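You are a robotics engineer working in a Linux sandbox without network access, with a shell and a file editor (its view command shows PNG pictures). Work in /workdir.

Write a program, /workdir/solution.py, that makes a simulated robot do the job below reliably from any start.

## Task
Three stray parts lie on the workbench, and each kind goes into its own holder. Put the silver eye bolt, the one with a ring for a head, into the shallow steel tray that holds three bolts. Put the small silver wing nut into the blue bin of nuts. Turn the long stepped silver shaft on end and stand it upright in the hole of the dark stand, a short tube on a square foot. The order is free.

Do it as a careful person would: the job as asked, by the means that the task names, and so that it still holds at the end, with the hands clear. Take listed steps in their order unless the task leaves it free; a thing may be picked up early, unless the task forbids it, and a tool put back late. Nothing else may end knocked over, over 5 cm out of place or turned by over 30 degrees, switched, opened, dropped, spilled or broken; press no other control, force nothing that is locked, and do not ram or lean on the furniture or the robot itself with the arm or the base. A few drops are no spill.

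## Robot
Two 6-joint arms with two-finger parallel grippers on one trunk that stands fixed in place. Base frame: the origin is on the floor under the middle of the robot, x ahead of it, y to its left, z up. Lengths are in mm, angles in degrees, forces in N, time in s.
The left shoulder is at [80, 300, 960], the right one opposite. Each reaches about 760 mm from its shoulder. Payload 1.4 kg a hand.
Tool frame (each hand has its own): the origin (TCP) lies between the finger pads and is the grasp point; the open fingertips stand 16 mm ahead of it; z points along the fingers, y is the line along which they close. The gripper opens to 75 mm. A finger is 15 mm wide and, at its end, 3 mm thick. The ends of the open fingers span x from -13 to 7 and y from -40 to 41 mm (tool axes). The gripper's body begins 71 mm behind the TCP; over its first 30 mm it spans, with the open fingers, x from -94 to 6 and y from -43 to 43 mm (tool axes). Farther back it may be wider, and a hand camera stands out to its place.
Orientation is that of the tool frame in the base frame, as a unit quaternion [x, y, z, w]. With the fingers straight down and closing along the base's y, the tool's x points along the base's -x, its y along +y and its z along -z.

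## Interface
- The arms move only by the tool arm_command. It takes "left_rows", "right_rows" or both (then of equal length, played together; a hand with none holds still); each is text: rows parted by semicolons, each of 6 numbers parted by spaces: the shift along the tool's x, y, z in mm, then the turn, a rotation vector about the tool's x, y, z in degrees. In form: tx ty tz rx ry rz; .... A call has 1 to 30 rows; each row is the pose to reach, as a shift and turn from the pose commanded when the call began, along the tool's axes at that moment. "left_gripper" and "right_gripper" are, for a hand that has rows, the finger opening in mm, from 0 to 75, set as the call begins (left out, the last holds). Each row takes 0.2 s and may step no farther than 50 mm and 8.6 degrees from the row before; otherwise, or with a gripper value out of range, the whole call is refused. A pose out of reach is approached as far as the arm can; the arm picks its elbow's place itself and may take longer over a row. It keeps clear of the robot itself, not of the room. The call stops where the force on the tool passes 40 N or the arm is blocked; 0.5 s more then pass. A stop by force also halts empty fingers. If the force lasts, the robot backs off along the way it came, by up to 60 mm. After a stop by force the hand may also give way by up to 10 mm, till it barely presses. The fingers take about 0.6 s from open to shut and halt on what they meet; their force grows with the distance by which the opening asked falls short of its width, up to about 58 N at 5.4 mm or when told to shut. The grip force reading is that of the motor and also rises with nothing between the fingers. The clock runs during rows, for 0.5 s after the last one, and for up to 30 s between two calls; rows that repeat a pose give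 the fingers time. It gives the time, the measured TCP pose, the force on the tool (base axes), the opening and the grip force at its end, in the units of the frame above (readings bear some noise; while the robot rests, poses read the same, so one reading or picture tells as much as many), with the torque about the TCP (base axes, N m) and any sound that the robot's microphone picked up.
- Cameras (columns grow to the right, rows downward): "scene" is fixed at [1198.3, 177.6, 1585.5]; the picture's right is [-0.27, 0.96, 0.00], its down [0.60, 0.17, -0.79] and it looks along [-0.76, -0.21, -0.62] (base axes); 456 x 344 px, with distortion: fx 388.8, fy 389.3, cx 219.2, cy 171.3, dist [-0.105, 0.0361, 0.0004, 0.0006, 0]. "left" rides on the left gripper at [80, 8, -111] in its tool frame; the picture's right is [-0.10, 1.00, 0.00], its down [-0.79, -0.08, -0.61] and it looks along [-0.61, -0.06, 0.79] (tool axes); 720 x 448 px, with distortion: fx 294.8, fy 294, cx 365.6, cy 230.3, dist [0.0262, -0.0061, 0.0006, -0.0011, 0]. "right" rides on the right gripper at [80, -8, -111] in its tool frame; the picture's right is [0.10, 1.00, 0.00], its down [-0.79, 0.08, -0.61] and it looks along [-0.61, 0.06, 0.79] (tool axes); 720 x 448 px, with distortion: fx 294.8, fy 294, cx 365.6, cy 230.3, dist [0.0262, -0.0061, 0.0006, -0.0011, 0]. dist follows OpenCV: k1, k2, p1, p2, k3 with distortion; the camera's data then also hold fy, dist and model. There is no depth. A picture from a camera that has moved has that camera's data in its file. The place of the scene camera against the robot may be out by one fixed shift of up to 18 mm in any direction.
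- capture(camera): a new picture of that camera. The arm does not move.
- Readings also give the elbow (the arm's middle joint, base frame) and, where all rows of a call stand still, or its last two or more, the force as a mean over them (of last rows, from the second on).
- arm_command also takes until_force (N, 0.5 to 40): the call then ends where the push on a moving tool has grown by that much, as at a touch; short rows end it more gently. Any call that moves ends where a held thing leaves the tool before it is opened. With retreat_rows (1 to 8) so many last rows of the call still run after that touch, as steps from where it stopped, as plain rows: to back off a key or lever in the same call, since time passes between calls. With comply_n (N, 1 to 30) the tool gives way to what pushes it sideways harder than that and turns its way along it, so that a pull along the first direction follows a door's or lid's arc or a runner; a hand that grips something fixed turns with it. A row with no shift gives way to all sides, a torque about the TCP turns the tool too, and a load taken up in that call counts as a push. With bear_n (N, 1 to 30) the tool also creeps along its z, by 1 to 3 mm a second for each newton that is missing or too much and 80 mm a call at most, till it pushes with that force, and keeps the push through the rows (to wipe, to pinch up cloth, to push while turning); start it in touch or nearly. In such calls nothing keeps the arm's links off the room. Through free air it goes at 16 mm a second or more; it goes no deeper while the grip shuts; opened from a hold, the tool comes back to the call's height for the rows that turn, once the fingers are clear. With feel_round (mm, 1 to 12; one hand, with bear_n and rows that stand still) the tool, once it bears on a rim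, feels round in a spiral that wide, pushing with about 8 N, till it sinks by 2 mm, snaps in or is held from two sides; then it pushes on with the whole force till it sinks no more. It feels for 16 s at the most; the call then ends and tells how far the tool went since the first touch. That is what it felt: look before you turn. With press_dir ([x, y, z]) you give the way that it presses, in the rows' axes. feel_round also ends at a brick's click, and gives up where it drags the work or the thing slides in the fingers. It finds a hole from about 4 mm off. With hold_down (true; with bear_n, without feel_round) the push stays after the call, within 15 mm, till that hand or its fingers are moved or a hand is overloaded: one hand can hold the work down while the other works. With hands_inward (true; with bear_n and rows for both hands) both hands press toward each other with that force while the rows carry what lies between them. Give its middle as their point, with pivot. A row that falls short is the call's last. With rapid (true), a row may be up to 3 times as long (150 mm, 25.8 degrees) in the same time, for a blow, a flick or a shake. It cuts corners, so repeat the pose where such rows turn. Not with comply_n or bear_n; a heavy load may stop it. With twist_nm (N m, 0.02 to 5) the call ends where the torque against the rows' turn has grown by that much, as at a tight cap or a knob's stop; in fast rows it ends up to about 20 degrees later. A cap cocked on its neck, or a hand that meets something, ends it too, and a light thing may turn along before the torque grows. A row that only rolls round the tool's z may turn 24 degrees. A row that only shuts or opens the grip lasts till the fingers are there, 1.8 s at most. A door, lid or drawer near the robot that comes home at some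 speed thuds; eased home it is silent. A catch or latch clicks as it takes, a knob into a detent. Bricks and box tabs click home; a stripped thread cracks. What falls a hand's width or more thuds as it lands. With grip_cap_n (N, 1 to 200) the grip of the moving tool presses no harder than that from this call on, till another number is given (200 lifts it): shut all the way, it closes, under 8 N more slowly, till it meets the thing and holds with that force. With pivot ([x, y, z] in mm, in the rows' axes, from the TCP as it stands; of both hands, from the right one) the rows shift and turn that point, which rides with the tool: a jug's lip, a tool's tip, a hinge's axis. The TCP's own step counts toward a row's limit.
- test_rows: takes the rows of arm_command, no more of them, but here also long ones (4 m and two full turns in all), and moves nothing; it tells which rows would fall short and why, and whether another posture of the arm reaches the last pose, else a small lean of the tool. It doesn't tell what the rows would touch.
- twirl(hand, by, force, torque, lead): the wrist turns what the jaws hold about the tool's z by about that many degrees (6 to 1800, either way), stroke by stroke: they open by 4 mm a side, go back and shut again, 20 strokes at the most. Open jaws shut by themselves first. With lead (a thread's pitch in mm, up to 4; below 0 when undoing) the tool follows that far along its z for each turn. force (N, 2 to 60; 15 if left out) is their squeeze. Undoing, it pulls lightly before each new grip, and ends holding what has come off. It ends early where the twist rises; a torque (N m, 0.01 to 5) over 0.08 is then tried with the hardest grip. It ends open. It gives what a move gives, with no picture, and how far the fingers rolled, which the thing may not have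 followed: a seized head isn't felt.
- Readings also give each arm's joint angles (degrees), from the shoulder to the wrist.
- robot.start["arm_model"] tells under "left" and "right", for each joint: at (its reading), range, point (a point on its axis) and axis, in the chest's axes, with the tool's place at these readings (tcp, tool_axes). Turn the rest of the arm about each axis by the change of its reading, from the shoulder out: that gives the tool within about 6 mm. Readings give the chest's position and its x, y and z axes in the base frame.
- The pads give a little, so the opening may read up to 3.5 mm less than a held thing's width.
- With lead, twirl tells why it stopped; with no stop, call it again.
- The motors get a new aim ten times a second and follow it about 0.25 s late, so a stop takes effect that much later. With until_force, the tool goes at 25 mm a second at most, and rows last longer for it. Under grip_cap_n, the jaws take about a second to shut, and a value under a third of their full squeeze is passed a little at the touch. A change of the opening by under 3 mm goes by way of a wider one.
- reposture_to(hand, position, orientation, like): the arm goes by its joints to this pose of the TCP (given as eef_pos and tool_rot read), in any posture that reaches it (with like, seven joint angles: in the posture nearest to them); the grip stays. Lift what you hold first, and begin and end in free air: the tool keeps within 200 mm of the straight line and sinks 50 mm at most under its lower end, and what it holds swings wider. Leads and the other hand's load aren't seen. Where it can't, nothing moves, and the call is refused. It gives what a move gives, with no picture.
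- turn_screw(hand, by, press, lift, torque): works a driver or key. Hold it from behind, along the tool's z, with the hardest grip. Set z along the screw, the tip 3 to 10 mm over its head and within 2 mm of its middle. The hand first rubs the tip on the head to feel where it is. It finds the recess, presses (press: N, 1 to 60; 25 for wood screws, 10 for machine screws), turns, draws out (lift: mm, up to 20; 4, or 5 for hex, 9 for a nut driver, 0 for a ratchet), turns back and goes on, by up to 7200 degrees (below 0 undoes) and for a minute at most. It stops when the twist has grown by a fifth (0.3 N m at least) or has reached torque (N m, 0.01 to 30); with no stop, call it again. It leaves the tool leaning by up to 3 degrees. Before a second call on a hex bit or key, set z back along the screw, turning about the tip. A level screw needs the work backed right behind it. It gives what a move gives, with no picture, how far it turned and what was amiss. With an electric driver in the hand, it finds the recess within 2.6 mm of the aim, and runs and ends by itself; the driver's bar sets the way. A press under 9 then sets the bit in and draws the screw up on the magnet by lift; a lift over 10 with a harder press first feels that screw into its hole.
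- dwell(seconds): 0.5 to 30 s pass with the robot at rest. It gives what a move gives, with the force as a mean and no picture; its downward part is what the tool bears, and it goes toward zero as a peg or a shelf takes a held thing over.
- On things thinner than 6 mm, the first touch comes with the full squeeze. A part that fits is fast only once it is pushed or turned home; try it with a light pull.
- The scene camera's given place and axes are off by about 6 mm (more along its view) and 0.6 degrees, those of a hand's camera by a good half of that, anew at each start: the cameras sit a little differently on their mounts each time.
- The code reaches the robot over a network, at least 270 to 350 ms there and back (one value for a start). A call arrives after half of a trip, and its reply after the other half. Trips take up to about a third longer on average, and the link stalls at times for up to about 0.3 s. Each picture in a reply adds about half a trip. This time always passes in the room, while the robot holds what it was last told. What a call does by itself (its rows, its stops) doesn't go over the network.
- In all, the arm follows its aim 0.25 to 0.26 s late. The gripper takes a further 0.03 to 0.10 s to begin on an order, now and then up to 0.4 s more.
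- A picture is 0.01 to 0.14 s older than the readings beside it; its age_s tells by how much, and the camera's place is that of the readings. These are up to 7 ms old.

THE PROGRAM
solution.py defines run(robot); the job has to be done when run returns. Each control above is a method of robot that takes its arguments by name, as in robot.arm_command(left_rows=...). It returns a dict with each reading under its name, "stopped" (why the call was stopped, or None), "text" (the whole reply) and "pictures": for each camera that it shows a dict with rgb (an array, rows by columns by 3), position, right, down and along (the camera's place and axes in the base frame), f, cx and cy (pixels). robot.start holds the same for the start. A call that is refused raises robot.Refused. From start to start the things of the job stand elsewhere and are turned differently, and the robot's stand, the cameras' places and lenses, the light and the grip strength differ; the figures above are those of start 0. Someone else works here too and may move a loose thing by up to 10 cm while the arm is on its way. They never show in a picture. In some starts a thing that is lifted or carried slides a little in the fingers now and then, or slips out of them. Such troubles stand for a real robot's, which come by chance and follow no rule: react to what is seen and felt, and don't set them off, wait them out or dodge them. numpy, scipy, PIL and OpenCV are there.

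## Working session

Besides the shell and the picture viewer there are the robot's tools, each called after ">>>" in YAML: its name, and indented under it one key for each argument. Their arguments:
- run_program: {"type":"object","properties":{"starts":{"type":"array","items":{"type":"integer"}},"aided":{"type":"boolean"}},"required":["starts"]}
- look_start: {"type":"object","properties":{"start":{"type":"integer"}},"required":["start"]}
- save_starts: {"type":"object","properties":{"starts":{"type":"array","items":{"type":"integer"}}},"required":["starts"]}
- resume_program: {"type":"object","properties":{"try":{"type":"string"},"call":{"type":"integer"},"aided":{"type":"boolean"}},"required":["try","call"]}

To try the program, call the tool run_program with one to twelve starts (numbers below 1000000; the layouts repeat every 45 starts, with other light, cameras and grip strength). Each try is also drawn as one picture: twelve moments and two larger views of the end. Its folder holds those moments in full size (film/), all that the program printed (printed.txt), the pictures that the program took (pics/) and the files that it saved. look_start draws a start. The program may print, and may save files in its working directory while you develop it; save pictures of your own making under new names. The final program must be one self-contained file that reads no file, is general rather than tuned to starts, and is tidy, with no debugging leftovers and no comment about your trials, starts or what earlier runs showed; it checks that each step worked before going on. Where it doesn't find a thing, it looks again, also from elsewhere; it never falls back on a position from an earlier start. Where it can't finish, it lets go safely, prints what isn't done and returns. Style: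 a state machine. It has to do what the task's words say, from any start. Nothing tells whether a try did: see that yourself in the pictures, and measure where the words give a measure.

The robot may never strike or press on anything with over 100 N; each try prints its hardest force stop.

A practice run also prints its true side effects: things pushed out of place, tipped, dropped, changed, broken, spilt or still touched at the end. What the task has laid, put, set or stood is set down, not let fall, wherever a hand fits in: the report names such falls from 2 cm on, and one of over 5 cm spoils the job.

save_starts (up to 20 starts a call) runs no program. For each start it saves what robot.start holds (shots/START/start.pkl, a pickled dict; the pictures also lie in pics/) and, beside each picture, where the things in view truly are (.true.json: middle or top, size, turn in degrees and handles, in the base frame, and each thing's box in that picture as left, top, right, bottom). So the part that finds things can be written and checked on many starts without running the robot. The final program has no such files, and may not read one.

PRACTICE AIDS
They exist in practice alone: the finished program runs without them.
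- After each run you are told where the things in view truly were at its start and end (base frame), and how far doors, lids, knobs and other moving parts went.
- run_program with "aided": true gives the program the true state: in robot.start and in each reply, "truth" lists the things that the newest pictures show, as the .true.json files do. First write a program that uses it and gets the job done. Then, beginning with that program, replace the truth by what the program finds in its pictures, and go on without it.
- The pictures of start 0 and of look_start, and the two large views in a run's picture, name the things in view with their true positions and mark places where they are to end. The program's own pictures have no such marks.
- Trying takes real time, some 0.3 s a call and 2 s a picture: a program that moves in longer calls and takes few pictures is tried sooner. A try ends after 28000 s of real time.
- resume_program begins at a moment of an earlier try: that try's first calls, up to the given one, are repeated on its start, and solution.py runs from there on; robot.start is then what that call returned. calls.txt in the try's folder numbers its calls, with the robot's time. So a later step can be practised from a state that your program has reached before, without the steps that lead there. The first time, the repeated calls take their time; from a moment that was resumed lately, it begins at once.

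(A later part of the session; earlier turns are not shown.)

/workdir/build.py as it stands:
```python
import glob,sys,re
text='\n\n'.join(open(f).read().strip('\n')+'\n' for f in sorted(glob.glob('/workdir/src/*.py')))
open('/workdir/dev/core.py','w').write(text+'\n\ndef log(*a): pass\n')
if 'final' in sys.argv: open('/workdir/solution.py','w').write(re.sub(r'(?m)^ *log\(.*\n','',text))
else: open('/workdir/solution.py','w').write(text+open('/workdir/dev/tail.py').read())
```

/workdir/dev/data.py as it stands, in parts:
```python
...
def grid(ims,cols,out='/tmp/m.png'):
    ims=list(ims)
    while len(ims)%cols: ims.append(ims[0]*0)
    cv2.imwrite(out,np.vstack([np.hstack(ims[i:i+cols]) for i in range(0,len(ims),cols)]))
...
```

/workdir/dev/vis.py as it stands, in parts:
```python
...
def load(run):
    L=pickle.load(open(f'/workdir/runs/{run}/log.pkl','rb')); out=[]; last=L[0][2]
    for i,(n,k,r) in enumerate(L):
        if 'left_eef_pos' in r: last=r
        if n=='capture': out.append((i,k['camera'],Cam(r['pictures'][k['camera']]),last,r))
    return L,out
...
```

>>> run_program:
  starts: [149,150,151,153,154,155,156,157,158,159,160,161]
  aided: false

```text
start 149: the program ran to its end; ended at 469 s after 215 calls; force stops 0; side effects: none; picture: runs/042_start149/film.png
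truly, at the start (base frame, mm): eye bolt middle [558.0, 41.0, 864.0], turned 169.0 degrees; bolt tray middle [620.0, 200.0, 874.0], turned 0.0 degrees; wing nut middle [590.0, -19.0, 870.0], turned -98.0 degrees; parts bin middle [649.0, -219.0, 922.0], turned -37.0 degrees; layshaft middle [529.0, 180.0, 876.0], turned -94.0 degrees; shaft stand middle [769.0, 29.0, 884.0], turned -58.0 degrees; flange bolt middle [621.0, 227.0, 872.0], turned 0.0 degrees; flange bolt middle [611.0, 200.0, 872.0], turned 0.0 degrees; flange bolt middle [601.0, 173.0, 872.0], turned 0.0 degrees; synchro ring middle [785.0, 280.0, 864.0], turned -90.0 degrees; right workbench drawer middle [737.0, -149.0, 735.0], slid to 0.0 (shut 0.0, open 565.0); idler gear middle [790.0, 180.0, 874.0], turned -90.0 degrees; round pump cover middle [798.0, 390.0, 867.0], turned -90.0 degrees; thrust washer middle [778.0, 503.0, 862.0], turned -90.0 degrees
truly, at the end (base frame, mm): eye bolt middle [655.0, 196.0, 868.0], turned -118.0 degrees; bolt tray middle [621.0, 200.0, 874.0], turned 0.0 degrees; parts bin middle [649.0, -219.0, 922.0], turned -37.0 degrees; layshaft middle [770.0, 29.0, 963.0], turned -17.0 degrees; shaft stand middle [769.0, 29.0, 884.0], turned -58.0 degrees; flange bolt middle [621.0, 227.0, 872.0], turned 0.0 degrees; flange bolt middle [611.0, 205.0, 871.0], turned -4.0 degrees; flange bolt middle [601.0, 178.0, 871.0], turned -4.0 degrees; nut middle [642.0, -288.0, 868.0], turned 9.0 degrees; nut middle [658.0, -268.0, 868.0], turned 78.0 degrees
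truly, parts that move: right workbench drawer slides from 0 (shut) to 565 (open) mm: 0 at the start, 0 to 0 on the way, 0 at the end; dowel pin slides from 0 (shut) to 10 (open) mm: 0 at the start, 0 to 0 on the way, 0 at the end; ball bearing inner race turns from 0 (shut) to 360 (open) degrees: -0 at the start, -0 to -0 on the way, -0 at the end
The step lift broke off: stopped in row 9 (left hand): the held thing left the tool; the commanded pose is now the measured one
All three parts are in their holders.

start 150: the program ran to its end; ended at 605 s after 283 calls; force stops 0; side effects: none; picture: runs/042_start150/film.png
truly, at the start (base frame, mm): eye bolt middle [595.0, -93.0, 864.0], turned -90.0 degrees; bolt tray middle [620.0, 150.0, 874.0], turned 0.0 degrees; wing nut middle [578.0, 46.0, 870.0], turned 41.0 degrees; parts bin middle [580.0, -300.0, 922.0], turned 119.0 degrees; layshaft middle [529.0, 130.0, 876.0], turned -94.0 degrees; shaft stand middle [708.0, 1.0, 884.0], turned -159.0 degrees; flange bolt middle [621.0, 177.0, 872.0], turned 0.0 degrees; nut middle [553.0, -271.0, 868.0], turned -57.0 degrees; flange bolt middle [611.0, 150.0, 872.0], turned 0.0 degrees; flange bolt middle [601.0, 123.0, 872.0], turned 0.0 degrees; nut middle [574.0, -297.0, 868.0], turned -80.0 degrees; nut middle [591.0, -343.0, 868.0], turned -103.0 degrees; nut middle [591.0, -251.0, 868.0], turned -126.0 degrees; nut middle [599.0, -284.0, 868.0], turned -149.0 degrees; nut middle [614.0, -240.0, 868.0], turned 165.0 degrees; nut middle [630.0, -320.0, 868.0], turned -172.0 degrees
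truly, at the end (base frame, mm): eye bolt middle [576.0, 149.0, 868.0], turned -105.0 degrees; bolt tray middle [620.0, 151.0, 874.0], turned -1.0 degrees; parts bin middle [580.0, -300.0, 922.0], turned 119.0 degrees; layshaft middle [709.0, 1.0, 963.0], turned -26.0 degrees; shaft stand middle [708.0, 1.0, 884.0], turned -159.0 degrees; nut middle [574.0, -297.0, 868.0], turned -80.0 degrees; nut middle [591.0, -343.0, 868.0], turned -103.0 degrees; nut middle [599.0, -284.0, 868.0], turned -149.0 degrees; nut middle [630.0, -320.0, 868.0], turned -172.0 degrees; flange bolt middle [621.0, 178.0, 872.0], turned -1.0 degrees; nut middle [640.0, -262.0, 868.0], turned 142.0 degrees; nut middle [651.0, -307.0, 868.0], turned 119.0 degrees; flange bolt middle [611.0, 151.0, 872.0], turned -1.0 degrees; flange bolt middle [600.0, 124.0, 872.0], turned -1.0 degrees
truly, parts that move: right workbench drawer slides from 0 (shut) to 565 (open) mm: 0 at the start, 0 to 0 on the way, 0 at the end; ball bearing inner race turns from 0 (shut) to 360 (open) degrees: -0 at the start, -0 to -0 on the way, -0 at the end
All three parts are in their holders.

start 151: the program ran to its end; ended at 640 s after 271 calls; force stops 0; side effects: chest eye bolt on the floor; picture: runs/042_start151/film.png
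truly, at the start (base frame, mm): eye bolt middle [589.0, -45.0, 864.0], turned -105.0 degrees; bolt tray middle [670.0, 200.0, 874.0], turned 0.0 degrees; wing nut middle [647.0, 19.0, 870.0], turned -5.0 degrees; parts bin middle [647.0, -255.0, 922.0], turned 75.0 degrees; layshaft middle [579.0, 180.0, 876.0], turned -94.0 degrees; shaft stand middle [750.0, 75.0, 884.0], turned -69.0 degrees; nut middle [596.0, -286.0, 868.0], turned -78.0 degrees; nut middle [625.0, -293.0, 868.0], turned -147.0 degrees; nut middle [645.0, -249.0, 868.0], turned -124.0 degrees; nut middle [648.0, -215.0, 868.0], turned -101.0 degrees; nut middle [669.0, -304.0, 868.0], turned 144.0 degrees; flange bolt middle [661.0, 200.0, 872.0], turned 0.0 degrees; nut middle [671.0, -257.0, 868.0], turned 167.0 degrees; flange bolt middle [671.0, 227.0, 872.0], turned 0.0 degrees; flange bolt middle [651.0, 173.0, 872.0], turned 0.0 degrees; nut middle [689.0, -228.0, 868.0], turned -170.0 degrees
truly, at the end (base frame, mm): bolt tray middle [671.0, 200.0, 874.0], turned 0.0 degrees; wing nut middle [624.0, -285.0, 876.0], turned 50.0 degrees; parts bin middle [647.0, -255.0, 922.0], turned 75.0 degrees; layshaft middle [749.0, 76.0, 963.0], turned -16.0 degrees; shaft stand middle [750.0, 75.0, 884.0], turned -69.0 degrees; nut middle [594.0, -286.0, 868.0], turned -79.0 degrees; nut middle [632.0, -297.0, 868.0], turned -144.0 degrees; nut middle [645.0, -249.0, 868.0], turned -124.0 degrees; nut middle [669.0, -304.0, 868.0], turned 144.0 degrees; flange bolt middle [672.0, 232.0, 871.0], turned -4.0 degrees; nut middle [648.0, -215.0, 868.0], turned -101.0 degrees; flange bolt middle [662.0, 206.0, 871.0], turned -4.0 degrees; flange bolt middle [652.0, 178.0, 871.0], turned -4.0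 degrees; nut middle [671.0, -257.0, 868.0], turned 167.0 degrees; nut middle [689.0, -228.0, 868.0], turned -170.0 degrees; nut middle [717.0, -269.0, 868.0], turned 98.0 degrees
truly, parts that move: ball bearing inner race turns from 0 (shut) to 360 (open) degrees: -0 at the start, -0 to -0 on the way, -0 at the end
The step set_aside broke off: stopped in row 2 (left hand): the held thing left the tool; the commanded pose is now the measured one
Not done: the eye bolt is not in the tray: the eye bolt was not found

start 153: the program ran to its end; ended at 506 s after 227 calls; force stops 0; side effects: none; picture: runs/042_start153/film.png
truly, at the start (base frame, mm): eye bolt middle [608.0, 29.0, 864.0], turned -44.0 degrees; bolt tray middle [620.0, 200.0, 874.0], turned 0.0 degrees; wing nut middle [614.0, 104.0, 870.0], turned 101.0 degrees; parts bin middle [594.0, -153.0, 922.0], turned 99.0 degrees; layshaft middle [529.0, 180.0, 876.0], turned -94.0 degrees; shaft stand middle [763.0, 78.0, 884.0], turned -111.0 degrees; flange bolt middle [621.0, 227.0, 872.0], turned 0.0 degrees; flange bolt middle [611.0, 200.0, 872.0], turned 0.0 degrees; flange bolt middle [601.0, 173.0, 872.0], turned 0.0 degrees; nut middle [590.0, -149.0, 868.0], turned -100.0 degrees; nut middle [578.0, -116.0, 868.0], turned -77.0 degrees; nut middle [617.0, -144.0, 868.0], turned -169.0 degrees; nut middle [621.0, -111.0, 868.0], turned -146.0 degrees; synchro ring middle [785.0, 280.0, 864.0], turned -90.0 degrees; nut middle [647.0, -108.0, 868.0], turned 145.0 degrees; nut middle [663.0, -137.0, 868.0], turned 122.0 degrees
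truly, at the end (base frame, mm): eye bolt middle [659.0, 200.0, 868.0], turned 59.0 degrees; bolt tray middle [619.0, 205.0, 874.0], turned -3.0 degrees; wing nut middle [687.0, -166.0, 874.0], turned 168.0 degrees; parts bin middle [594.0, -153.0, 922.0], turned 99.0 degrees; layshaft middle [764.0, 78.0, 963.0], turned -18.0 degrees; shaft stand middle [763.0, 78.0, 884.0], turned -111.0 degrees; flange bolt middle [621.0, 237.0, 871.0], turned -7.0 degrees; flange bolt middle [609.0, 200.0, 871.0], turned 2.0 degrees; flange bolt middle [598.0, 173.0, 871.0], turned 1.0 degrees; nut middle [590.0, -149.0, 868.0], turned -100.0 degrees; nut middle [617.0, -144.0, 868.0], turned -169.0 degrees; nut middle [621.0, -111.0, 868.0], turned -146.0 degrees; nut middle [663.0, -137.0, 868.0], turned 122.0 degrees; nut middle [647.0, -108.0, 868.0], turned 145.0 degrees
truly, parts that move: ball bearing inner race turns from 0 (shut) to 360 (open) degrees: -0 at the start, -0 to -0 on the way, -0 at the end; right workbench drawer slides from 0 (shut) to 565 (open) mm: 0 at the start, 0 to 0 on the way, 0 at the end
All three parts are in their holders.

start 154: the program ran to its end; ended at 645 s after 318 calls; force stops 0; side effects: none; picture: runs/042_start154/film.png
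truly, at the start (base frame, mm): eye bolt middle [594.0, 120.0, 864.0], turned -73.0 degrees; bolt tray middle [620.0, 250.0, 874.0], turned 0.0 degrees; wing nut middle [662.0, 37.0, 870.0], turned 19.0 degrees; parts bin middle [621.0, -214.0, 922.0], turned 116.0 degrees; layshaft middle [529.0, 230.0, 876.0], turned -94.0 degrees; shaft stand middle [760.0, -27.0, 884.0], turned 167.0 degrees; nut middle [604.0, -272.0, 868.0], turned -37.0 degrees; flange bolt middle [601.0, 223.0, 872.0], turned 0.0 degrees; flange bolt middle [611.0, 250.0, 872.0], turned 0.0 degrees; flange bolt middle [621.0, 277.0, 872.0], turned 0.0 degrees; nut middle [630.0, -257.0, 868.0], turned -106.0 degrees; nut middle [670.0, -236.0, 868.0], turned -175.0 degrees; nut middle [692.0, -224.0, 868.0], turned 116.0 degrees; synchro ring middle [785.0, 330.0, 864.0], turned -90.0 degrees; idler gear middle [790.0, 230.0, 874.0], turned -90.0 degrees; right workbench drawer middle [737.0, -99.0, 735.0], slid to 0.0 (shut 0.0, open 565.0)
truly, at the end (base frame, mm): eye bolt middle [675.0, 248.0, 868.0], turned 70.0 degrees; bolt tray middle [621.0, 250.0, 874.0], turned 0.0 degrees; parts bin middle [621.0, -214.0, 922.0], turned 116.0 degrees; layshaft middle [759.0, -27.0, 963.0], turned -21.0 degrees; shaft stand middle [760.0, -27.0, 884.0], turned 167.0 degrees; nut middle [604.0, -272.0, 868.0], turned -37.0 degrees; flange bolt middle [612.0, 256.0, 871.0], turned -4.0 degrees; flange bolt middle [602.0, 229.0, 871.0], turned -5.0 degrees; flange bolt middle [622.0, 282.0, 871.0], turned -4.0 degrees; nut middle [630.0, -257.0, 868.0], turned -106.0 degrees; nut middle [670.0, -236.0, 868.0], turned -175.0 degrees; nut middle [692.0, -224.0, 868.0], turned 116.0 degrees;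 nut middle [683.0, -178.0, 868.0], turned 139.0 degrees
truly, parts that move: right workbench drawer slides from 0 (shut) to 565 (open) mm: 0 at the start, 0 to 0 on the way, 0 at the end; dowel pin slides from 0 (shut) to 10 (open) mm: 0 at the start, 0 to 0 on the way, 0 at the end; ball bearing inner race turns from 0 (shut) to 360 (open) degrees: -0 at the start, -0 to -0 on the way, -0 at the end
All three parts are in their holders.

start 155: the program ran to its end; ended at 585 s after 275 calls; force stops 0; side effects: none; picture: runs/042_start155/film.png
truly, at the start (base frame, mm): eye bolt middle [520.0, 110.0, 864.0], turned 0.0 degrees; bolt tray middle [620.0, 250.0, 874.0], turned 0.0 degrees; wing nut middle [524.0, 10.0, 870.0], turned 179.0 degrees; parts bin middle [603.0, -206.0, 922.0], turned 137.0 degrees; layshaft middle [529.0, 230.0, 876.0], turned -94.0 degrees; shaft stand middle [655.0, 87.0, 884.0], turned -93.0 degrees; flange bolt middle [601.0, 223.0, 872.0], turned 0.0 degrees; flange bolt middle [611.0, 250.0, 872.0], turned 0.0 degrees; flange bolt middle [621.0, 277.0, 872.0], turned 0.0 degrees; synchro ring middle [785.0, 330.0, 864.0], turned -90.0 degrees; idler gear middle [790.0, 230.0, 874.0], turned -90.0 degrees; round pump cover middle [798.0, 440.0, 867.0], turned -90.0 degrees
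truly, at the end (base frame, mm): eye bolt middle [663.0, 248.0, 868.0], turned 64.0 degrees; bolt tray middle [620.0, 250.0, 874.0], turned 0.0 degrees; parts bin middle [603.0, -206.0, 922.0], turned 137.0 degrees; layshaft middle [657.0, 86.0, 963.0], turned -19.0 degrees; shaft stand middle [655.0, 87.0, 884.0], turned -92.0 degrees; flange bolt middle [611.0, 250.0, 872.0], turned 0.0 degrees; flange bolt middle [601.0, 223.0, 872.0], turned 0.0 degrees; flange bolt middle [621.0, 277.0, 872.0], turned 0.0 degrees; nut middle [657.0, -209.0, 868.0], turned -154.0 degrees; nut middle [648.0, -151.0, 868.0], turned 160.0 degrees; nut middle [673.0, -191.0, 868.0], turned 137.0 degrees
truly, parts that move: ball bearing inner race turns from 0 (shut) to 360 (open) degrees: -0 at the start, -0 to -0 on the way, -0 at the end; right workbench drawer slides from 0 (shut) to 565 (open) mm: 0 at the start, 0 to 0 on the way, 0 at the end; dowel pin slides from 0 (shut) to 10 (open) mm: 0 at the start, 0 to 0 on the way, 0 at the end; vice jaw slides from 0 (shut) to 80 (open) mm: -0 at the start, -0 to -0 on the way, -0 at the end
The step lift broke off: stopped in row 10 (right hand): the held thing left the tool; the commanded pose is now the measured one
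All three parts are in their holders.

start 156: the program ran to its end; ended at 620 s after 292 calls; force stops 1, the hardest at 40 N; side effects: none; picture: runs/042_start156/film.png
truly, at the start (base frame, mm): eye bolt middle [520.0, 60.0, 864.0], turned 0.0 degrees; bolt tray middle [620.0, 200.0, 874.0], turned 0.0 degrees; wing nut middle [617.0, 72.0, 870.0], turned -82.0 degrees; parts bin middle [588.0, -254.0, 922.0], turned -104.0 degrees; layshaft middle [529.0, 180.0, 876.0], turned -94.0 degrees; shaft stand middle [787.0, 75.0, 884.0], turned -86.0 degrees; nut middle [522.0, -275.0, 868.0], turned -58.0 degrees; nut middle [518.0, -241.0, 868.0], turned -81.0 degrees; flange bolt middle [621.0, 227.0, 872.0], turned 0.0 degrees; flange bolt middle [611.0, 200.0, 872.0], turned 0.0 degrees; flange bolt middle [601.0, 173.0, 872.0], turned 0.0 degrees; nut middle [546.0, -282.0, 868.0], turned 11.0 degrees; nut middle [541.0, -201.0, 868.0], turned -104.0 degrees; nut middle [564.0, -253.0, 868.0], turned -12.0 degrees; nut middle [565.0, -205.0, 868.0], turned -35.0 degrees; nut middle [588.0, -294.0, 868.0], turned 80.0 degrees
truly, at the end (base frame, mm): eye bolt middle [661.0, 196.0, 868.0], turned 63.0 degrees; bolt tray middle [620.0, 201.0, 874.0], turned -1.0 degrees; wing nut middle [662.0, -284.0, 875.0], turned 163.0 degrees; parts bin middle [588.0, -254.0, 922.0], turned -104.0 degrees; layshaft middle [788.0, 74.0, 963.0], turned -16.0 degrees; shaft stand middle [788.0, 75.0, 884.0], turned -86.0 degrees; nut middle [522.0, -275.0, 868.0], turned -58.0 degrees; nut middle [518.0, -241.0, 868.0], turned -81.0 degrees; nut middle [546.0, -282.0, 868.0], turned 11.0 degrees; nut middle [564.0, -253.0, 868.0], turned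 -12.0 degrees; nut middle [541.0, -201.0, 868.0], turned -104.0 degrees; nut middle [588.0, -294.0, 868.0], turned 80.0 degrees; nut middle [590.0, -260.0, 868.0], turned 57.0 degrees; nut middle [565.0, -205.0, 868.0], turned -35.0 degrees; flange bolt middle [621.0, 228.0, 872.0], turned -1.0 degrees; nut middle [609.0, -215.0, 868.0], turned 34.0 degrees
truly, parts that move: ball bearing inner race turns from 0 (shut) to 360 (open) degrees: -0 at the start, -0 to -0 on the way, -0 at the end
The step grasp broke off: stopped in row 2 (right hand): the force on the tool passed its limit at 40 N (the readings are from after the stop); the commanded pose is now the measured one
All three parts are in their holders.

start 157: the program ran to its end; ended at 674 s after 312 calls; force stops 0; side effects: none; picture: runs/042_start157/film.png
truly, at the start (base frame, mm): eye bolt middle [590.0, 64.0, 864.0], turned -16.0 degrees; bolt tray middle [670.0, 250.0, 874.0], turned 0.0 degrees; wing nut middle [690.0, 60.0, 870.0], turned -17.0 degrees; parts bin middle [669.0, -104.0, 922.0], turned -76.0 degrees; layshaft middle [579.0, 230.0, 876.0], turned -94.0 degrees; shaft stand middle [718.0, 140.0, 884.0], turned -82.0 degrees; flange bolt middle [651.0, 223.0, 872.0], turned 0.0 degrees; flange bolt middle [661.0, 250.0, 872.0], turned 0.0 degrees; nut middle [620.0, -153.0, 868.0], turned -30.0 degrees; nut middle [601.0, -125.0, 868.0], turned -53.0 degrees; flange bolt middle [671.0, 277.0, 872.0], turned 0.0 degrees; nut middle [645.0, -148.0, 868.0], turned 39.0 degrees; nut middle [647.0, -114.0, 868.0], turned 16.0 degrees; nut middle [687.0, -139.0, 868.0], turned 108.0 degrees; nut middle [674.0, -108.0, 868.0], turned 85.0 degrees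; synchro ring middle [835.0, 330.0, 864.0], turned -90.0 degrees
truly, at the end (base frame, mm): eye bolt middle [713.0, 250.0, 868.0], turned 64.0 degrees; bolt tray middle [671.0, 250.0, 874.0], turned 0.0 degrees; parts bin middle [669.0, -105.0, 922.0], turned -76.0 degrees; layshaft middle [718.0, 141.0, 963.0], turned -10.0 degrees; shaft stand middle [718.0, 140.0, 884.0], turned -82.0 degrees; flange bolt middle [651.0, 229.0, 871.0], turned -5.0 degrees; flange bolt middle [661.0, 250.0, 872.0], turned 0.0 degrees; flange bolt middle [671.0, 272.0, 871.0], turned 4.0 degrees; nut middle [620.0, -154.0, 868.0], turned -30.0 degrees; nut middle [601.0, -126.0, 868.0], turned -53.0 degrees; nut middle [645.0, -149.0, 868.0], turned 39.0 degrees; nut middle [647.0, -115.0, 868.0], turned 16.0 degrees; nut middle [688.0, -140.0, 868.0], turned 108.0 degrees; nut middle [674.0, -108.0, 868.0], turned 85.0 degrees; nut middle [670.0, -60.0, 868.0], turned 62.0 degrees
truly, parts that move: ball bearing inner race turns from 0 (shut) to 360 (open) degrees: -0 at the start, -0 to -0 on the way, -0 at the end
All three parts are in their holders.

start 158: the program ran to its end; ended at 558 s after 237 calls; force stops 0; side effects: none; picture: runs/042_start158/film.png
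truly, at the start (base frame, mm): eye bolt middle [586.0, 0.0, 864.0], turned -149.0 degrees; bolt tray middle [670.0, 200.0, 874.0], turned 0.0 degrees; wing nut middle [641.0, 104.0, 870.0], turned 29.0 degrees; parts bin middle [669.0, -151.0, 922.0], turned -84.0 degrees; layshaft middle [579.0, 180.0, 876.0], turned -94.0 degrees; shaft stand middle [744.0, 27.0, 884.0], turned -151.0 degrees; nut middle [614.0, -193.0, 868.0], turned -38.0 degrees; nut middle [640.0, -192.0, 868.0], turned 31.0 degrees; flange bolt middle [661.0, 200.0, 872.0], turned 0.0 degrees; flange bolt middle [671.0, 227.0, 872.0], turned 0.0 degrees; flange bolt middle [651.0, 173.0, 872.0], turned 0.0 degrees; nut middle [683.0, -188.0, 868.0], turned 100.0 degrees; synchro ring middle [835.0, 280.0, 864.0], turned -90.0 degrees; right workbench drawer middle [787.0, -149.0, 735.0], slid to 0.0 (shut 0.0, open 565.0)
truly, at the end (base frame, mm): eye bolt middle [712.0, 198.0, 868.0], turned -117.0 degrees; bolt tray middle [671.0, 200.0, 874.0], turned 0.0 degrees; wing nut middle [626.0, -134.0, 869.0], turned 13.0 degrees; parts bin middle [669.0, -151.0, 922.0], turned -84.0 degrees; layshaft middle [744.0, 27.0, 963.0], turned -17.0 degrees; shaft stand middle [744.0, 27.0, 884.0], turned -151.0 degrees; nut middle [614.0, -193.0, 868.0], turned -38.0 degrees; nut middle [640.0, -192.0, 868.0], turned 31.0 degrees; flange bolt middle [672.0, 233.0, 871.0], turned -4.0 degrees; flange bolt middle [652.0, 178.0, 871.0], turned -4.0 degrees; flange bolt middle [662.0, 195.0, 871.0], turned 4.0 degrees; nut middle [646.0, -159.0, 868.0], turned 8.0 degrees; nut middle [630.0, -113.0, 868.0], turned -15.0 degrees; nut middle [683.0, -188.0, 868.0], turned 100.0 degrees; nut middle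 [673.0, -156.0, 868.0], turned 77.0 degrees; nut middle [675.0, -107.0, 868.0], turned 54.0 degrees
truly, parts that move: right workbench drawer slides from 0 (shut) to 565 (open) mm: 0 at the start, 0 to 0 on the way, 0 at the end; dowel pin slides from 0 (shut) to 10 (open) mm: 0 at the start, 0 to 0 on the way, 0 at the end; ball bearing inner race turns from 0 (shut) to 360 (open) degrees: -0 at the start, -0 to -0 on the way, -0 at the end
All three parts are in their holders.

start 159: the program ran to its end; ended at 472 s after 220 calls; force stops 0; side effects: none; picture: runs/042_start159/film.png
truly, at the start (base frame, mm): eye bolt middle [646.0, 45.0, 864.0], turned -42.0 degrees; bolt tray middle [620.0, 200.0, 874.0], turned 0.0 degrees; wing nut middle [519.0, 21.0, 870.0], turned 122.0 degrees; parts bin middle [649.0, -140.0, 922.0], turned 104.0 degrees; layshaft middle [529.0, 180.0, 876.0], turned -94.0 degrees; shaft stand middle [757.0, 91.0, 884.0], turned 167.0 degrees; flange bolt middle [621.0, 227.0, 872.0], turned 0.0 degrees; flange bolt middle [611.0, 200.0, 872.0], turned 0.0 degrees; flange bolt middle [601.0, 173.0, 872.0], turned 0.0 degrees; nut middle [644.0, -136.0, 868.0], turned -95.0 degrees; nut middle [631.0, -105.0, 868.0], turned -72.0 degrees; nut middle [671.0, -130.0, 868.0], turned -164.0 degrees; nut middle [673.0, -96.0, 868.0], turned -141.0 degrees; nut middle [698.0, -91.0, 868.0], turned 150.0 degrees; nut middle [717.0, -119.0, 868.0], turned 127.0 degrees; synchro ring middle [785.0, 280.0, 864.0], turned -90.0 degrees
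truly, at the end (base frame, mm): eye bolt middle [662.0, 199.0, 868.0], turned 62.0 degrees; bolt tray middle [620.0, 201.0, 874.0], turned -1.0 degrees; wing nut middle [617.0, -162.0, 874.0], turned 22.0 degrees; parts bin middle [649.0, -140.0, 922.0], turned 104.0 degrees; layshaft middle [758.0, 90.0, 963.0], turned -12.0 degrees; shaft stand middle [757.0, 91.0, 884.0], turned 168.0 degrees; flange bolt middle [621.0, 223.0, 871.0], turned 4.0 degrees; flange bolt middle [611.0, 196.0, 871.0], turned 4.0 degrees; flange bolt middle [601.0, 169.0, 871.0], turned 3.0 degrees; nut middle [644.0, -136.0, 868.0], turned -95.0 degrees; nut middle [631.0, -105.0, 868.0], turned -72.0 degrees; nut middle [671.0, -130.0, 868.0], turned -164.0 degrees; nut middle [673.0, -96.0, 868.0], turned -141.0 degrees
truly, parts that move: right workbench drawer slides from 0 (shut) to 565 (open) mm: 0 at the start, 0 to 0 on the way, 0 at the end; ball bearing inner race turns from 0 (shut) to 360 (open) degrees: -0 at the start, -0 to -0 on the way, -0 at the end
All three parts are in their holders.

start 160: the program ran to its end; ended at 445 s after 187 calls; force stops 0; side effects: none; picture: runs/042_start160/film.png
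truly, at the start (base frame, mm): eye bolt middle [634.0, 29.0, 864.0], turned -59.0 degrees; bolt tray middle [620.0, 200.0, 874.0], turned 0.0 degrees; wing nut middle [549.0, 6.0, 870.0], turned 150.0 degrees; parts bin middle [585.0, -180.0, 922.0], turned -3.0 degrees; layshaft middle [529.0, 180.0, 876.0], turned -94.0 degrees; shaft stand middle [744.0, 40.0, 884.0], turned -40.0 degrees; nut middle [542.0, -237.0, 868.0], turned -3.0 degrees; nut middle [586.0, -251.0, 868.0], turned 20.0 degrees; flange bolt middle [621.0, 227.0, 872.0], turned 0.0 degrees; flange bolt middle [611.0, 200.0, 872.0], turned 0.0 degrees; flange bolt middle [601.0, 173.0, 872.0], turned 0.0 degrees; synchro ring middle [785.0, 280.0, 864.0], turned -90.0 degrees; right workbench drawer middle [737.0, -149.0, 735.0], slid to 0.0 (shut 0.0, open 565.0); idler gear middle [790.0, 180.0, 874.0], turned -90.0 degrees; thrust washer middle [778.0, 503.0, 862.0], turned -90.0 degrees
truly, at the end (base frame, mm): eye bolt middle [673.0, 202.0, 868.0], turned 66.0 degrees; bolt tray middle [622.0, 201.0, 874.0], turned 0.0 degrees; parts bin middle [585.0, -180.0, 922.0], turned -3.0 degrees; layshaft middle [743.0, 40.0, 963.0], turned -22.0 degrees; shaft stand middle [744.0, 40.0, 884.0], turned -40.0 degrees; nut middle [542.0, -237.0, 868.0], turned -3.0 degrees; nut middle [586.0, -251.0, 868.0], turned 20.0 degrees; flange bolt middle [623.0, 233.0, 871.0], turned -5.0 degrees; flange bolt middle [613.0, 206.0, 871.0], turned -4.0 degrees; flange bolt middle [602.0, 179.0, 871.0], turned -4.0 degrees
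truly, parts that move: right workbench drawer slides from 0 (shut) to 565 (open) mm: 0 at the start, 0 to 0 on the way, 0 at the end; dowel pin slides from 0 (shut) to 10 (open) mm: 0 at the start, 0 to 0 on the way, 0 at the end; ball bearing inner race turns from 0 (shut) to 360 (open) degrees: -0 at the start, -0 to -0 on the way, -0 at the end
All three parts are in their holders.

start 161: the program ran to its end; ended at 539 s after 221 calls; force stops 0; side effects: wing nut was let fall 3 cm into its place; picture: runs/042_start161/film.png
truly, at the start (base frame, mm): eye bolt middle [570.0, 60.0, 864.0], turned 0.0 degrees; bolt tray middle [670.0, 200.0, 874.0], turned 0.0 degrees; wing nut middle [566.0, -5.0, 870.0], turned 176.0 degrees; parts bin middle [735.0, -139.0, 922.0], turned -174.0 degrees; layshaft middle [579.0, 180.0, 876.0], turned -94.0 degrees; shaft stand middle [701.0, 70.0, 884.0], turned -129.0 degrees; flange bolt middle [661.0, 200.0, 872.0], turned 0.0 degrees; flange bolt middle [671.0, 227.0, 872.0], turned 0.0 degrees; flange bolt middle [651.0, 173.0, 872.0], turned 0.0 degrees; nut middle [730.0, -143.0, 868.0], turned -13.0 degrees; nut middle [728.0, -116.0, 868.0], turned -82.0 degrees; nut middle [724.0, -69.0, 868.0], turned -151.0 degrees; nut middle [783.0, -176.0, 868.0], turned 33.0 degrees; nut middle [779.0, -146.0, 868.0], turned -36.0 degrees; nut middle [773.0, -101.0, 868.0], turned -105.0 degrees; nut middle [769.0, -76.0, 868.0], turned -174.0 degrees
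truly, at the end (base frame, mm): eye bolt middle [714.0, 200.0, 868.0], turned 63.0 degrees; bolt tray middle [671.0, 200.0, 874.0], turned 0.0 degrees; wing nut middle [720.0, -52.0, 870.0], turned 126.0 degrees; parts bin middle [701.0, -143.0, 922.0], turned -154.0 degrees; layshaft middle [702.0, 70.0, 963.0], turned -6.0 degrees; shaft stand middle [701.0, 70.0, 884.0], turned -129.0 degrees; flange bolt middle [672.0, 227.0, 872.0], turned 0.0 degrees; flange bolt middle [652.0, 178.0, 871.0], turned -4.0 degrees; flange bolt middle [662.0, 195.0, 871.0], turned 4.0 degrees; nut middle [698.0, -149.0, 868.0], turned 7.0 degrees; nut middle [686.0, -124.0, 868.0], turned -62.0 degrees; nut middle [666.0, -81.0, 868.0], turned -131.0 degrees
truly, parts that move: ball bearing inner race turns from 0 (shut) to 360 (open) degrees: -0 at the start, -0 to -0 on the way, -0 at the end
All three parts are in their holders.
```

```bash
cd /workdir && cmp solution.py /tmp/solution_042.py && echo same; cat dev/bincheck.py; ls runs | tail -13 | tr '\n' ' '; ls runs/042_start151 runs/042_start151/pics | grep -v json | tr '\n' ' '; head -3 runs/042_start151/calls.txt | cut -c1-200
```

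```text
same
import sys,json,glob,cv2,numpy as np
ims=[]
a=sys.argv[1:]
for run,x,y in zip(a[::3],a[1::3],a[2::3]):
    p=np.array([float(x),float(y),868.]); best=[]
    for f in sorted(glob.glob(f'/workdir/runs/{run}/pics/*.json')):
        if 'scene' in f: continue
        j=json.load(open(f)); pos=np.array(j['position']); d=p-pos; n=np.linalg.norm(d)
        if -d[2]/n>0.7 and n<330: best.append(f); print(run,f.split('/')[-1],pos,round(d@np.array(j['along'])/n,2))
    f=best[-1]; im=cv2.imread(f[:-4]+'png'); cv2.putText(im,run+' '+f.split('/')[-1],(5,20),0,0.6,(0,255,255),2); ims.append(im)
while len(ims)%2: ims.append(ims[0]*0)
cv2.imwrite('/tmp/m.png',np.vstack([np.hstack(ims[i:i+2]) for i in range(0,len(ims),2)]))
041_start32 042_start149 042_start150 042_start151 042_start153 042_start154 042_start155 042_start156 042_start157 042_start158 042_start159 042_start160 042_start161 runs/042_start151: calls.txt film film.png pics printed.txt solution.py  runs/042_start151/pics: 000_left.png 000_right.png 000_scene.png 006_left.png 009_left.png 012_left.png 015_left.png 019_right.png 022_right.png 025_right.png 028_right.png 031_scene.png 032_scene.png 035_left.png 047_left.png 058_scene.png 060_left.png 064_right.png 067_right.png 071_left.png 073_left.png 076_left.png 078_left.png 082_right.png 084_right.png 087_right.png 089_right.png 092_scene.png 093_scene.png 095_left.png 097_left.png 100_left.png 102_left.png 106_right.png 108_right.png 111_right.png 113_right.png 116_scene.png 117_scene.png 119_right.png 129_right.png 130_scene.png 147_right.png 148_scene.png 152_left.png 167_left.png 169_left.png 170_scene.png 171_scene.png 173_left.png 221_right.png 224_right.png 225_scene.png 233_right.png 236_right.png 237_scene.png 241_right.png 244_right.png 245_scene.png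 278_right.png 281_right.png 282_scene.png 304_left.png 305_scene.png 1 1.8 s arm_command
2 3.6 s arm_command
3 5.8 s arm_command
```

View /workdir/runs/042_start151/film.png

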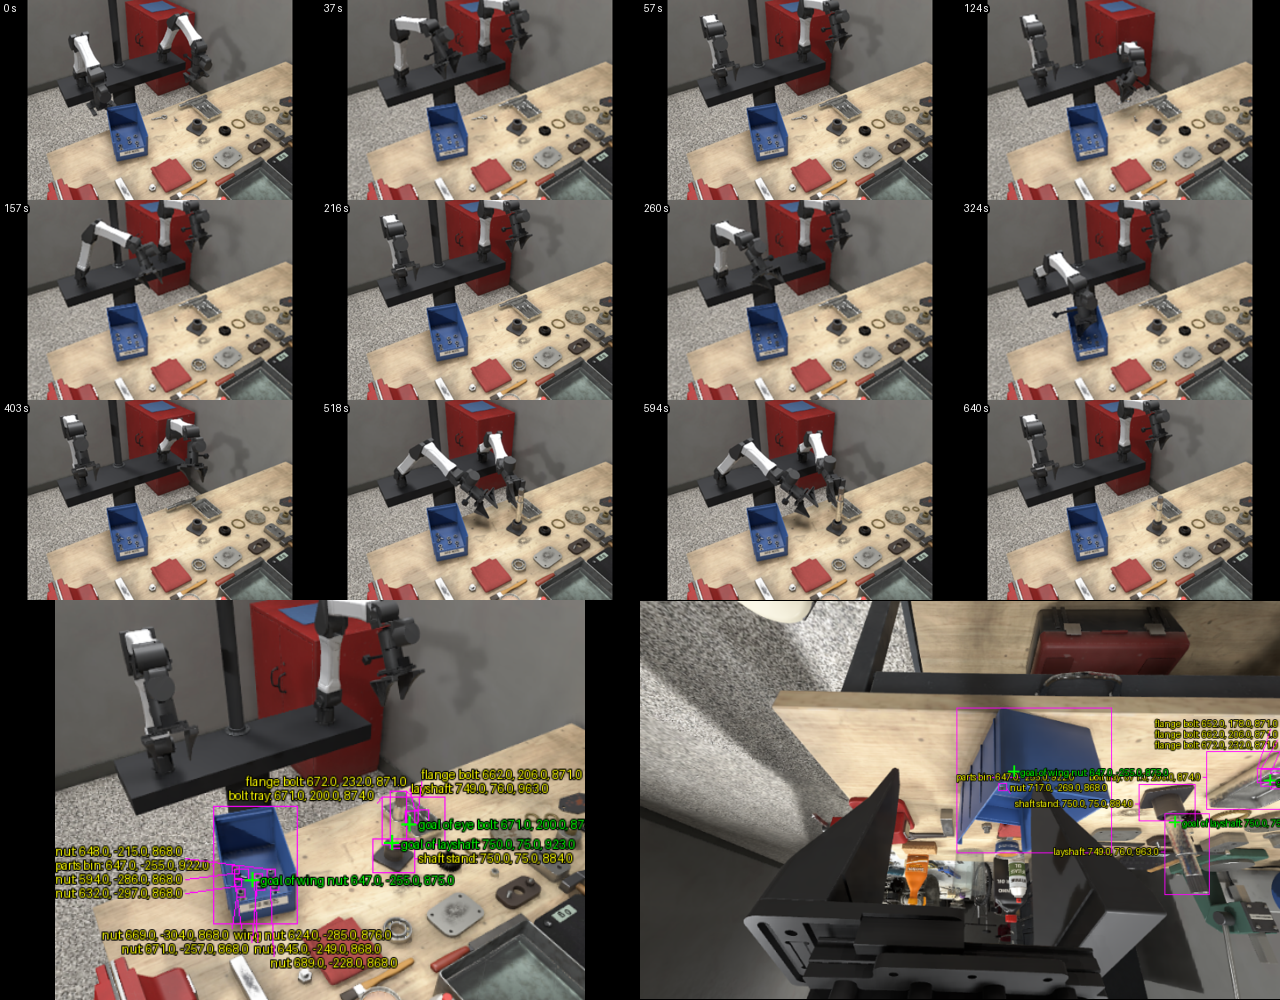

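```bash
cd /workdir && sed -n 22,48p runs/042_start151/calls.txt | tr '\n' ';'; echo; dev/py - <<'E'
from data import *
R='runs/042_start151/'
for n in ('035_left','047_left','060_left'):
    print(n,json.load(open(R+'pics/'+n+'.json'))['position'])
ims=[cv2.imread(R+f'pics/{n}.png') for n in('035_left','047_left','060_left')]
f=cv2.imread(sorted(glob.glob(R+'film/*'))[3]); print(f.shape)
ims.append(cv2.resize(f[int(f.shape[0]*.15):int(f.shape[0]*.75),int(f.shape[1]*.3):],(720,448),interpolation=cv2.INTER_CUBIC))
grid(ims,2)
E
```

```text
22 57.2 s capture;23 68.4 s capture;24 92.6 s arm_command;25 92.9 s capture;26 95.9 s arm_command;27 97.8 s arm_command;28 99.3 s arm_command;29 100.5 s arm_command;30 102.4 s arm_command;31 104.4 s arm_command;32 107.2 s arm_command;33 114.4 s arm_command;34 114.7 s capture;35 123.7 s arm_command;36 125.8 s arm_command;37 127.6 s arm_command;38 128.8 s arm_command;39 130.1 s reposture_to;40 131.2 s reposture_to;41 133.2 s arm_command;42 135.8 s arm_command;43 136.2 s capture;44 140.2 s arm_command;45 140.7 s capture;46 147.4 s arm_command;47 151.0 s arm_command;48 151.3 s capture;
035_left [531.6, 103.4, 959.4]
047_left [612.8, 86.7, 984.1]
060_left [511.2, 141.1, 1090.9]
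(400, 640, 3)
```

View /tmp/m.png

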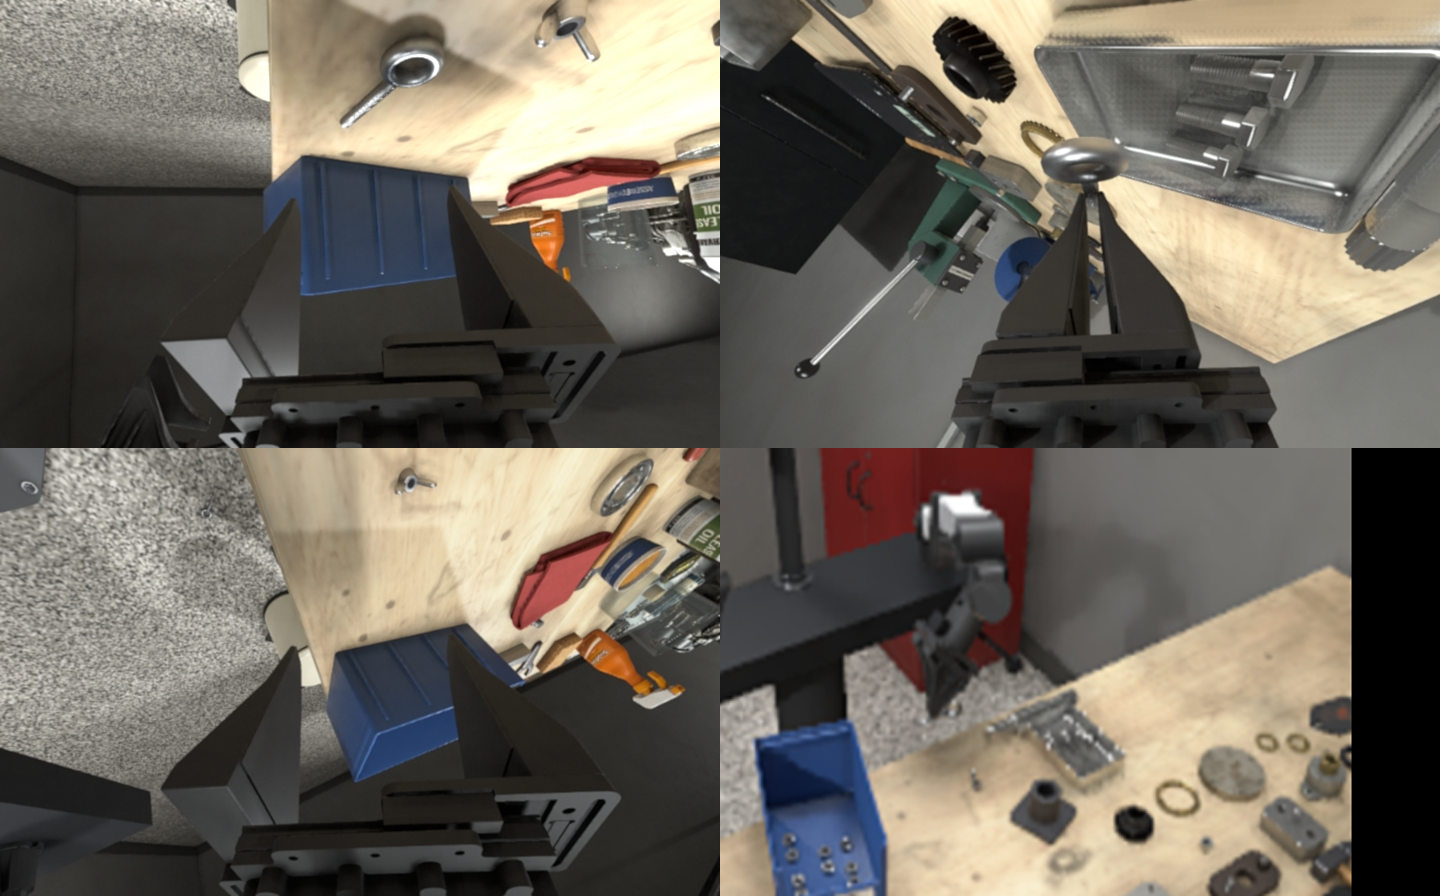

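```bash
cd /workdir && python dev/bincheck.py 042_start149 649 -219 042_start150 580 -300 042_start154 621 -214 042_start155 603 -206 042_start157 669 -105 042_start160 585 -180
```

```text
042_start149 056_right.json [ 630.2 -141.6 1062.9] -0.18
042_start149 103_right.json [ 591.5 -269.5 1013.7] 0.19
042_start149 117_right.json [ 579.9 -131.6 1090.7] 0.75
042_start150 028_right.json [ 501.  -350.8 1146.1] 0.79
042_start150 144_right.json [ 498.  -381.2 1120.8] 0.85
042_start150 156_right.json [ 485.6 -375.9 1108.4] 0.94
042_start150 230_right.json [ 682.1 -243.5 1008.6] -0.39
042_start150 239_right.json [ 682.3 -243.7 1009. ] -0.39
042_start150 275_right.json [ 679.8 -243.9 1015. ] -0.38
042_start150 284_right.json [ 679.8 -244.2 1014.5] -0.38
042_start154 117_right.json [ 570.5 -211.6 1010. ] 0.11
042_start154 129_right.json [ 618.3 -123.  1095.4] 0.79
042_start154 205_right.json [ 704.2 -284.3 1045. ] 0.28
042_start154 219_right.json [ 703.4 -283.7 1054.9] 0.27
042_start154 228_right.json [ 703.2 -284.1 1054.2] 0.27
042_start154 279_right.json [ 703.4 -283.6 1052.7] 0.27
042_start154 307_right.json [ 758.2 -282.5 1042.6] 0.45
042_start154 320_right.json [ 756.9 -280.8 1050.5] 0.44
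042_start154 324_right.json [ 756.9 -280.9 1050.3] 0.44
042_start154 353_right.json [ 488.8  -75.2 1129.9] 0.9
042_start155 083_right.json [ 451.5 -136.5 1070.6] 0.56
042_start155 100_right.json [ 512.1 -334.9 1097.3] 0.81
042_start155 113_right.json [ 575.8 -341.9 1101.1] 0.96
042_start155 140_left.json [ 519.8  -10.1 1082.1] 0.52
042_start155 186_right.json [ 621.3 -140.1 1049.6] 0.28
042_start155 193_right.json [ 621.3 -139.6 1049.7] 0.28
042_start155 232_right.json [ 619.7 -141.8 1055.8] 0.29
042_start157 107_right.json [ 556.6 -141.  1016.1] 0.31
042_start157 123_right.json [ 636.4 -213.  1082.9] 0.89
042_start157 196_right.json [ 562.3  -92.4 1044.8] -0.03
042_start157 209_right.json [ 560.7  -91.  1047.5] -0.04
042_start157 216_right.json [ 561.   -91.2 1047.7] -0.04
042_start157 230_right.json [ 558.7  -90.8 1048. ] -0.04
042_start157 260_right.json [ 563.   -94.1 1052.3] -0.04
042_start157 271_right.json [ 559.7  -92.3 1048.2] -0.04
042_start157 277_right.json [ 559.9  -92.2 1048.4] -0.04
042_start157 308_right.json [ 627.  -103.6 1081.7] 0.25
042_start157 322_right.json [ 624.6 -109.  1086.1] 0.28
042_start160 082_right.json [ 536.1 -249.6 1037.1] 0.35
042_start160 095_right.json [ 526.6  -76.3 1102. ] 0.78
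042_start160 107_right.json [ 625.   -29.5 1060.1] -0.28
042_start160 184_right.json [ 616.8 -218.6 1064. ] 0.07
042_start160 186_right.json [ 439.1  -16.7 1088.5] 0.56
042_start160 193_right.json [ 439.2  -17.8 1087. ] 0.57
042_start160 195_right.json [ 613.6 -217.5 1068.4] 0.05
```

View /tmp/m.png

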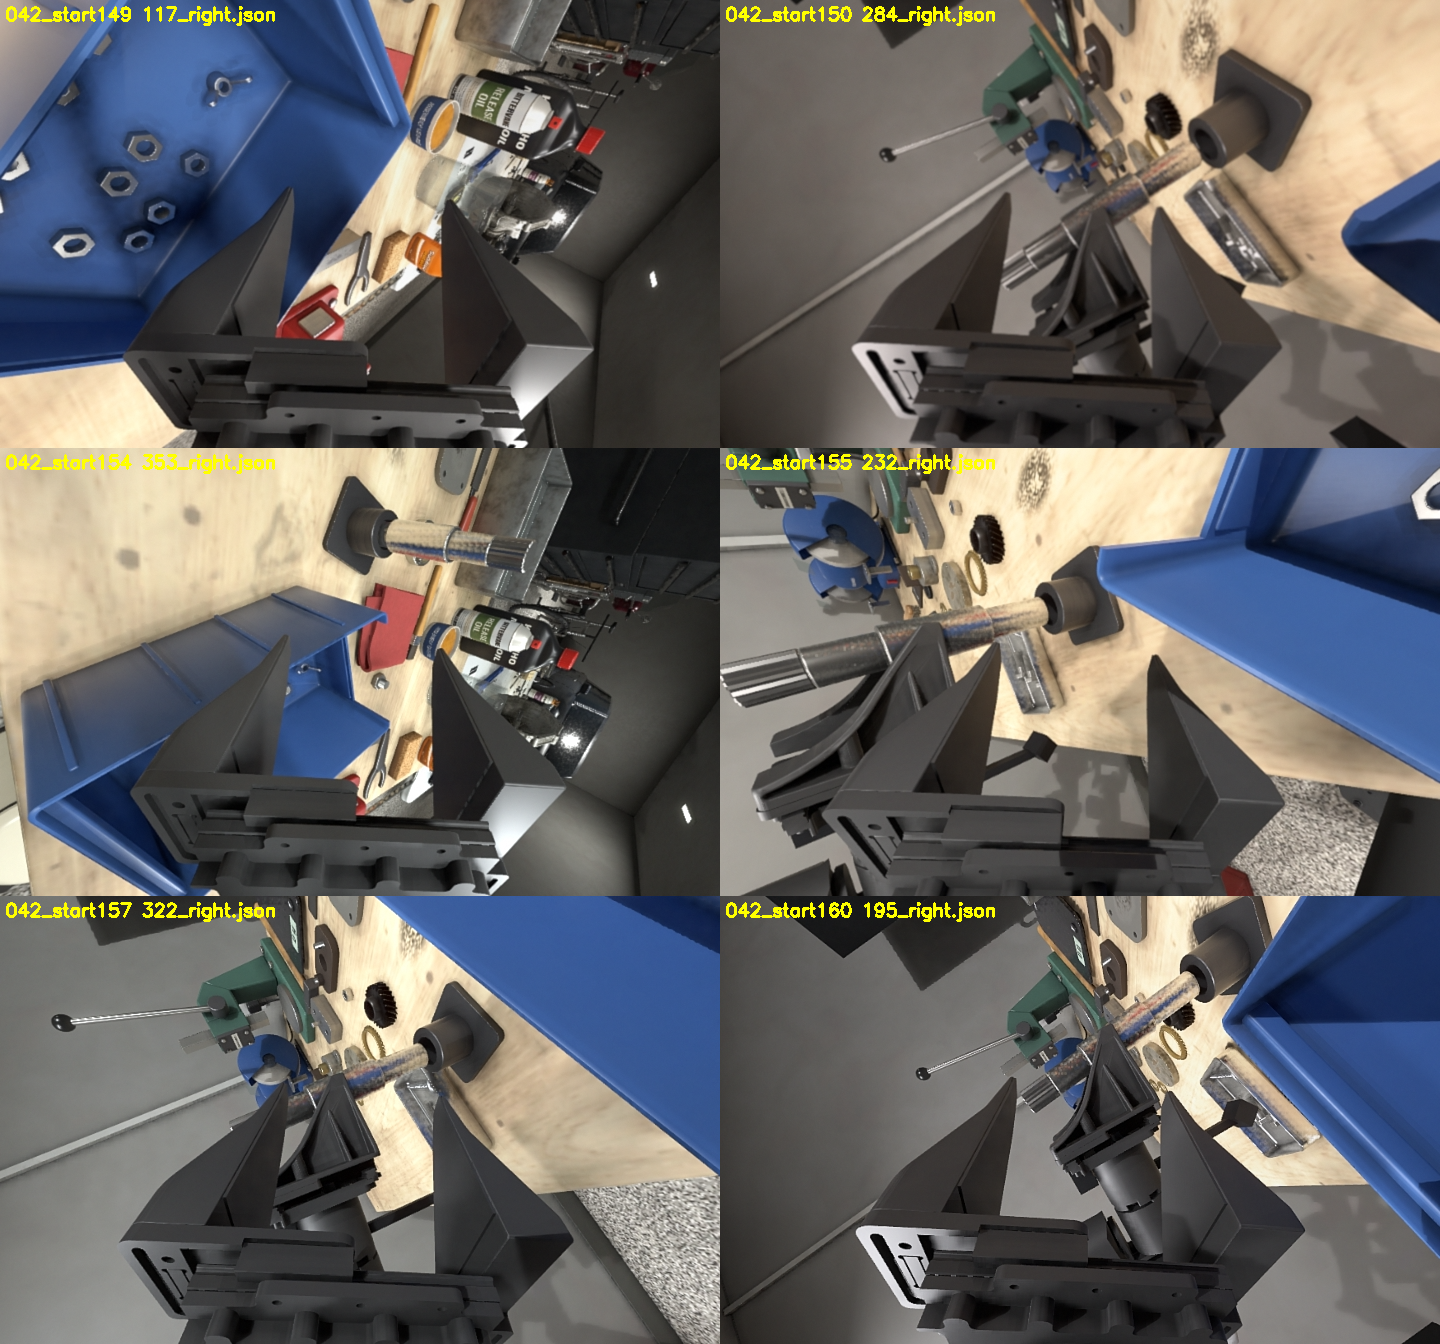

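```bash
cd /workdir && cat > dev/config.py <<'E'
CAP=900
def hook(G,*a):
    if a[0]=='STATE' and a[1]=='plan' and a[2]=='shaft': raise KeyboardInterrupt
E
python build.py
```

```text
(no output)
```

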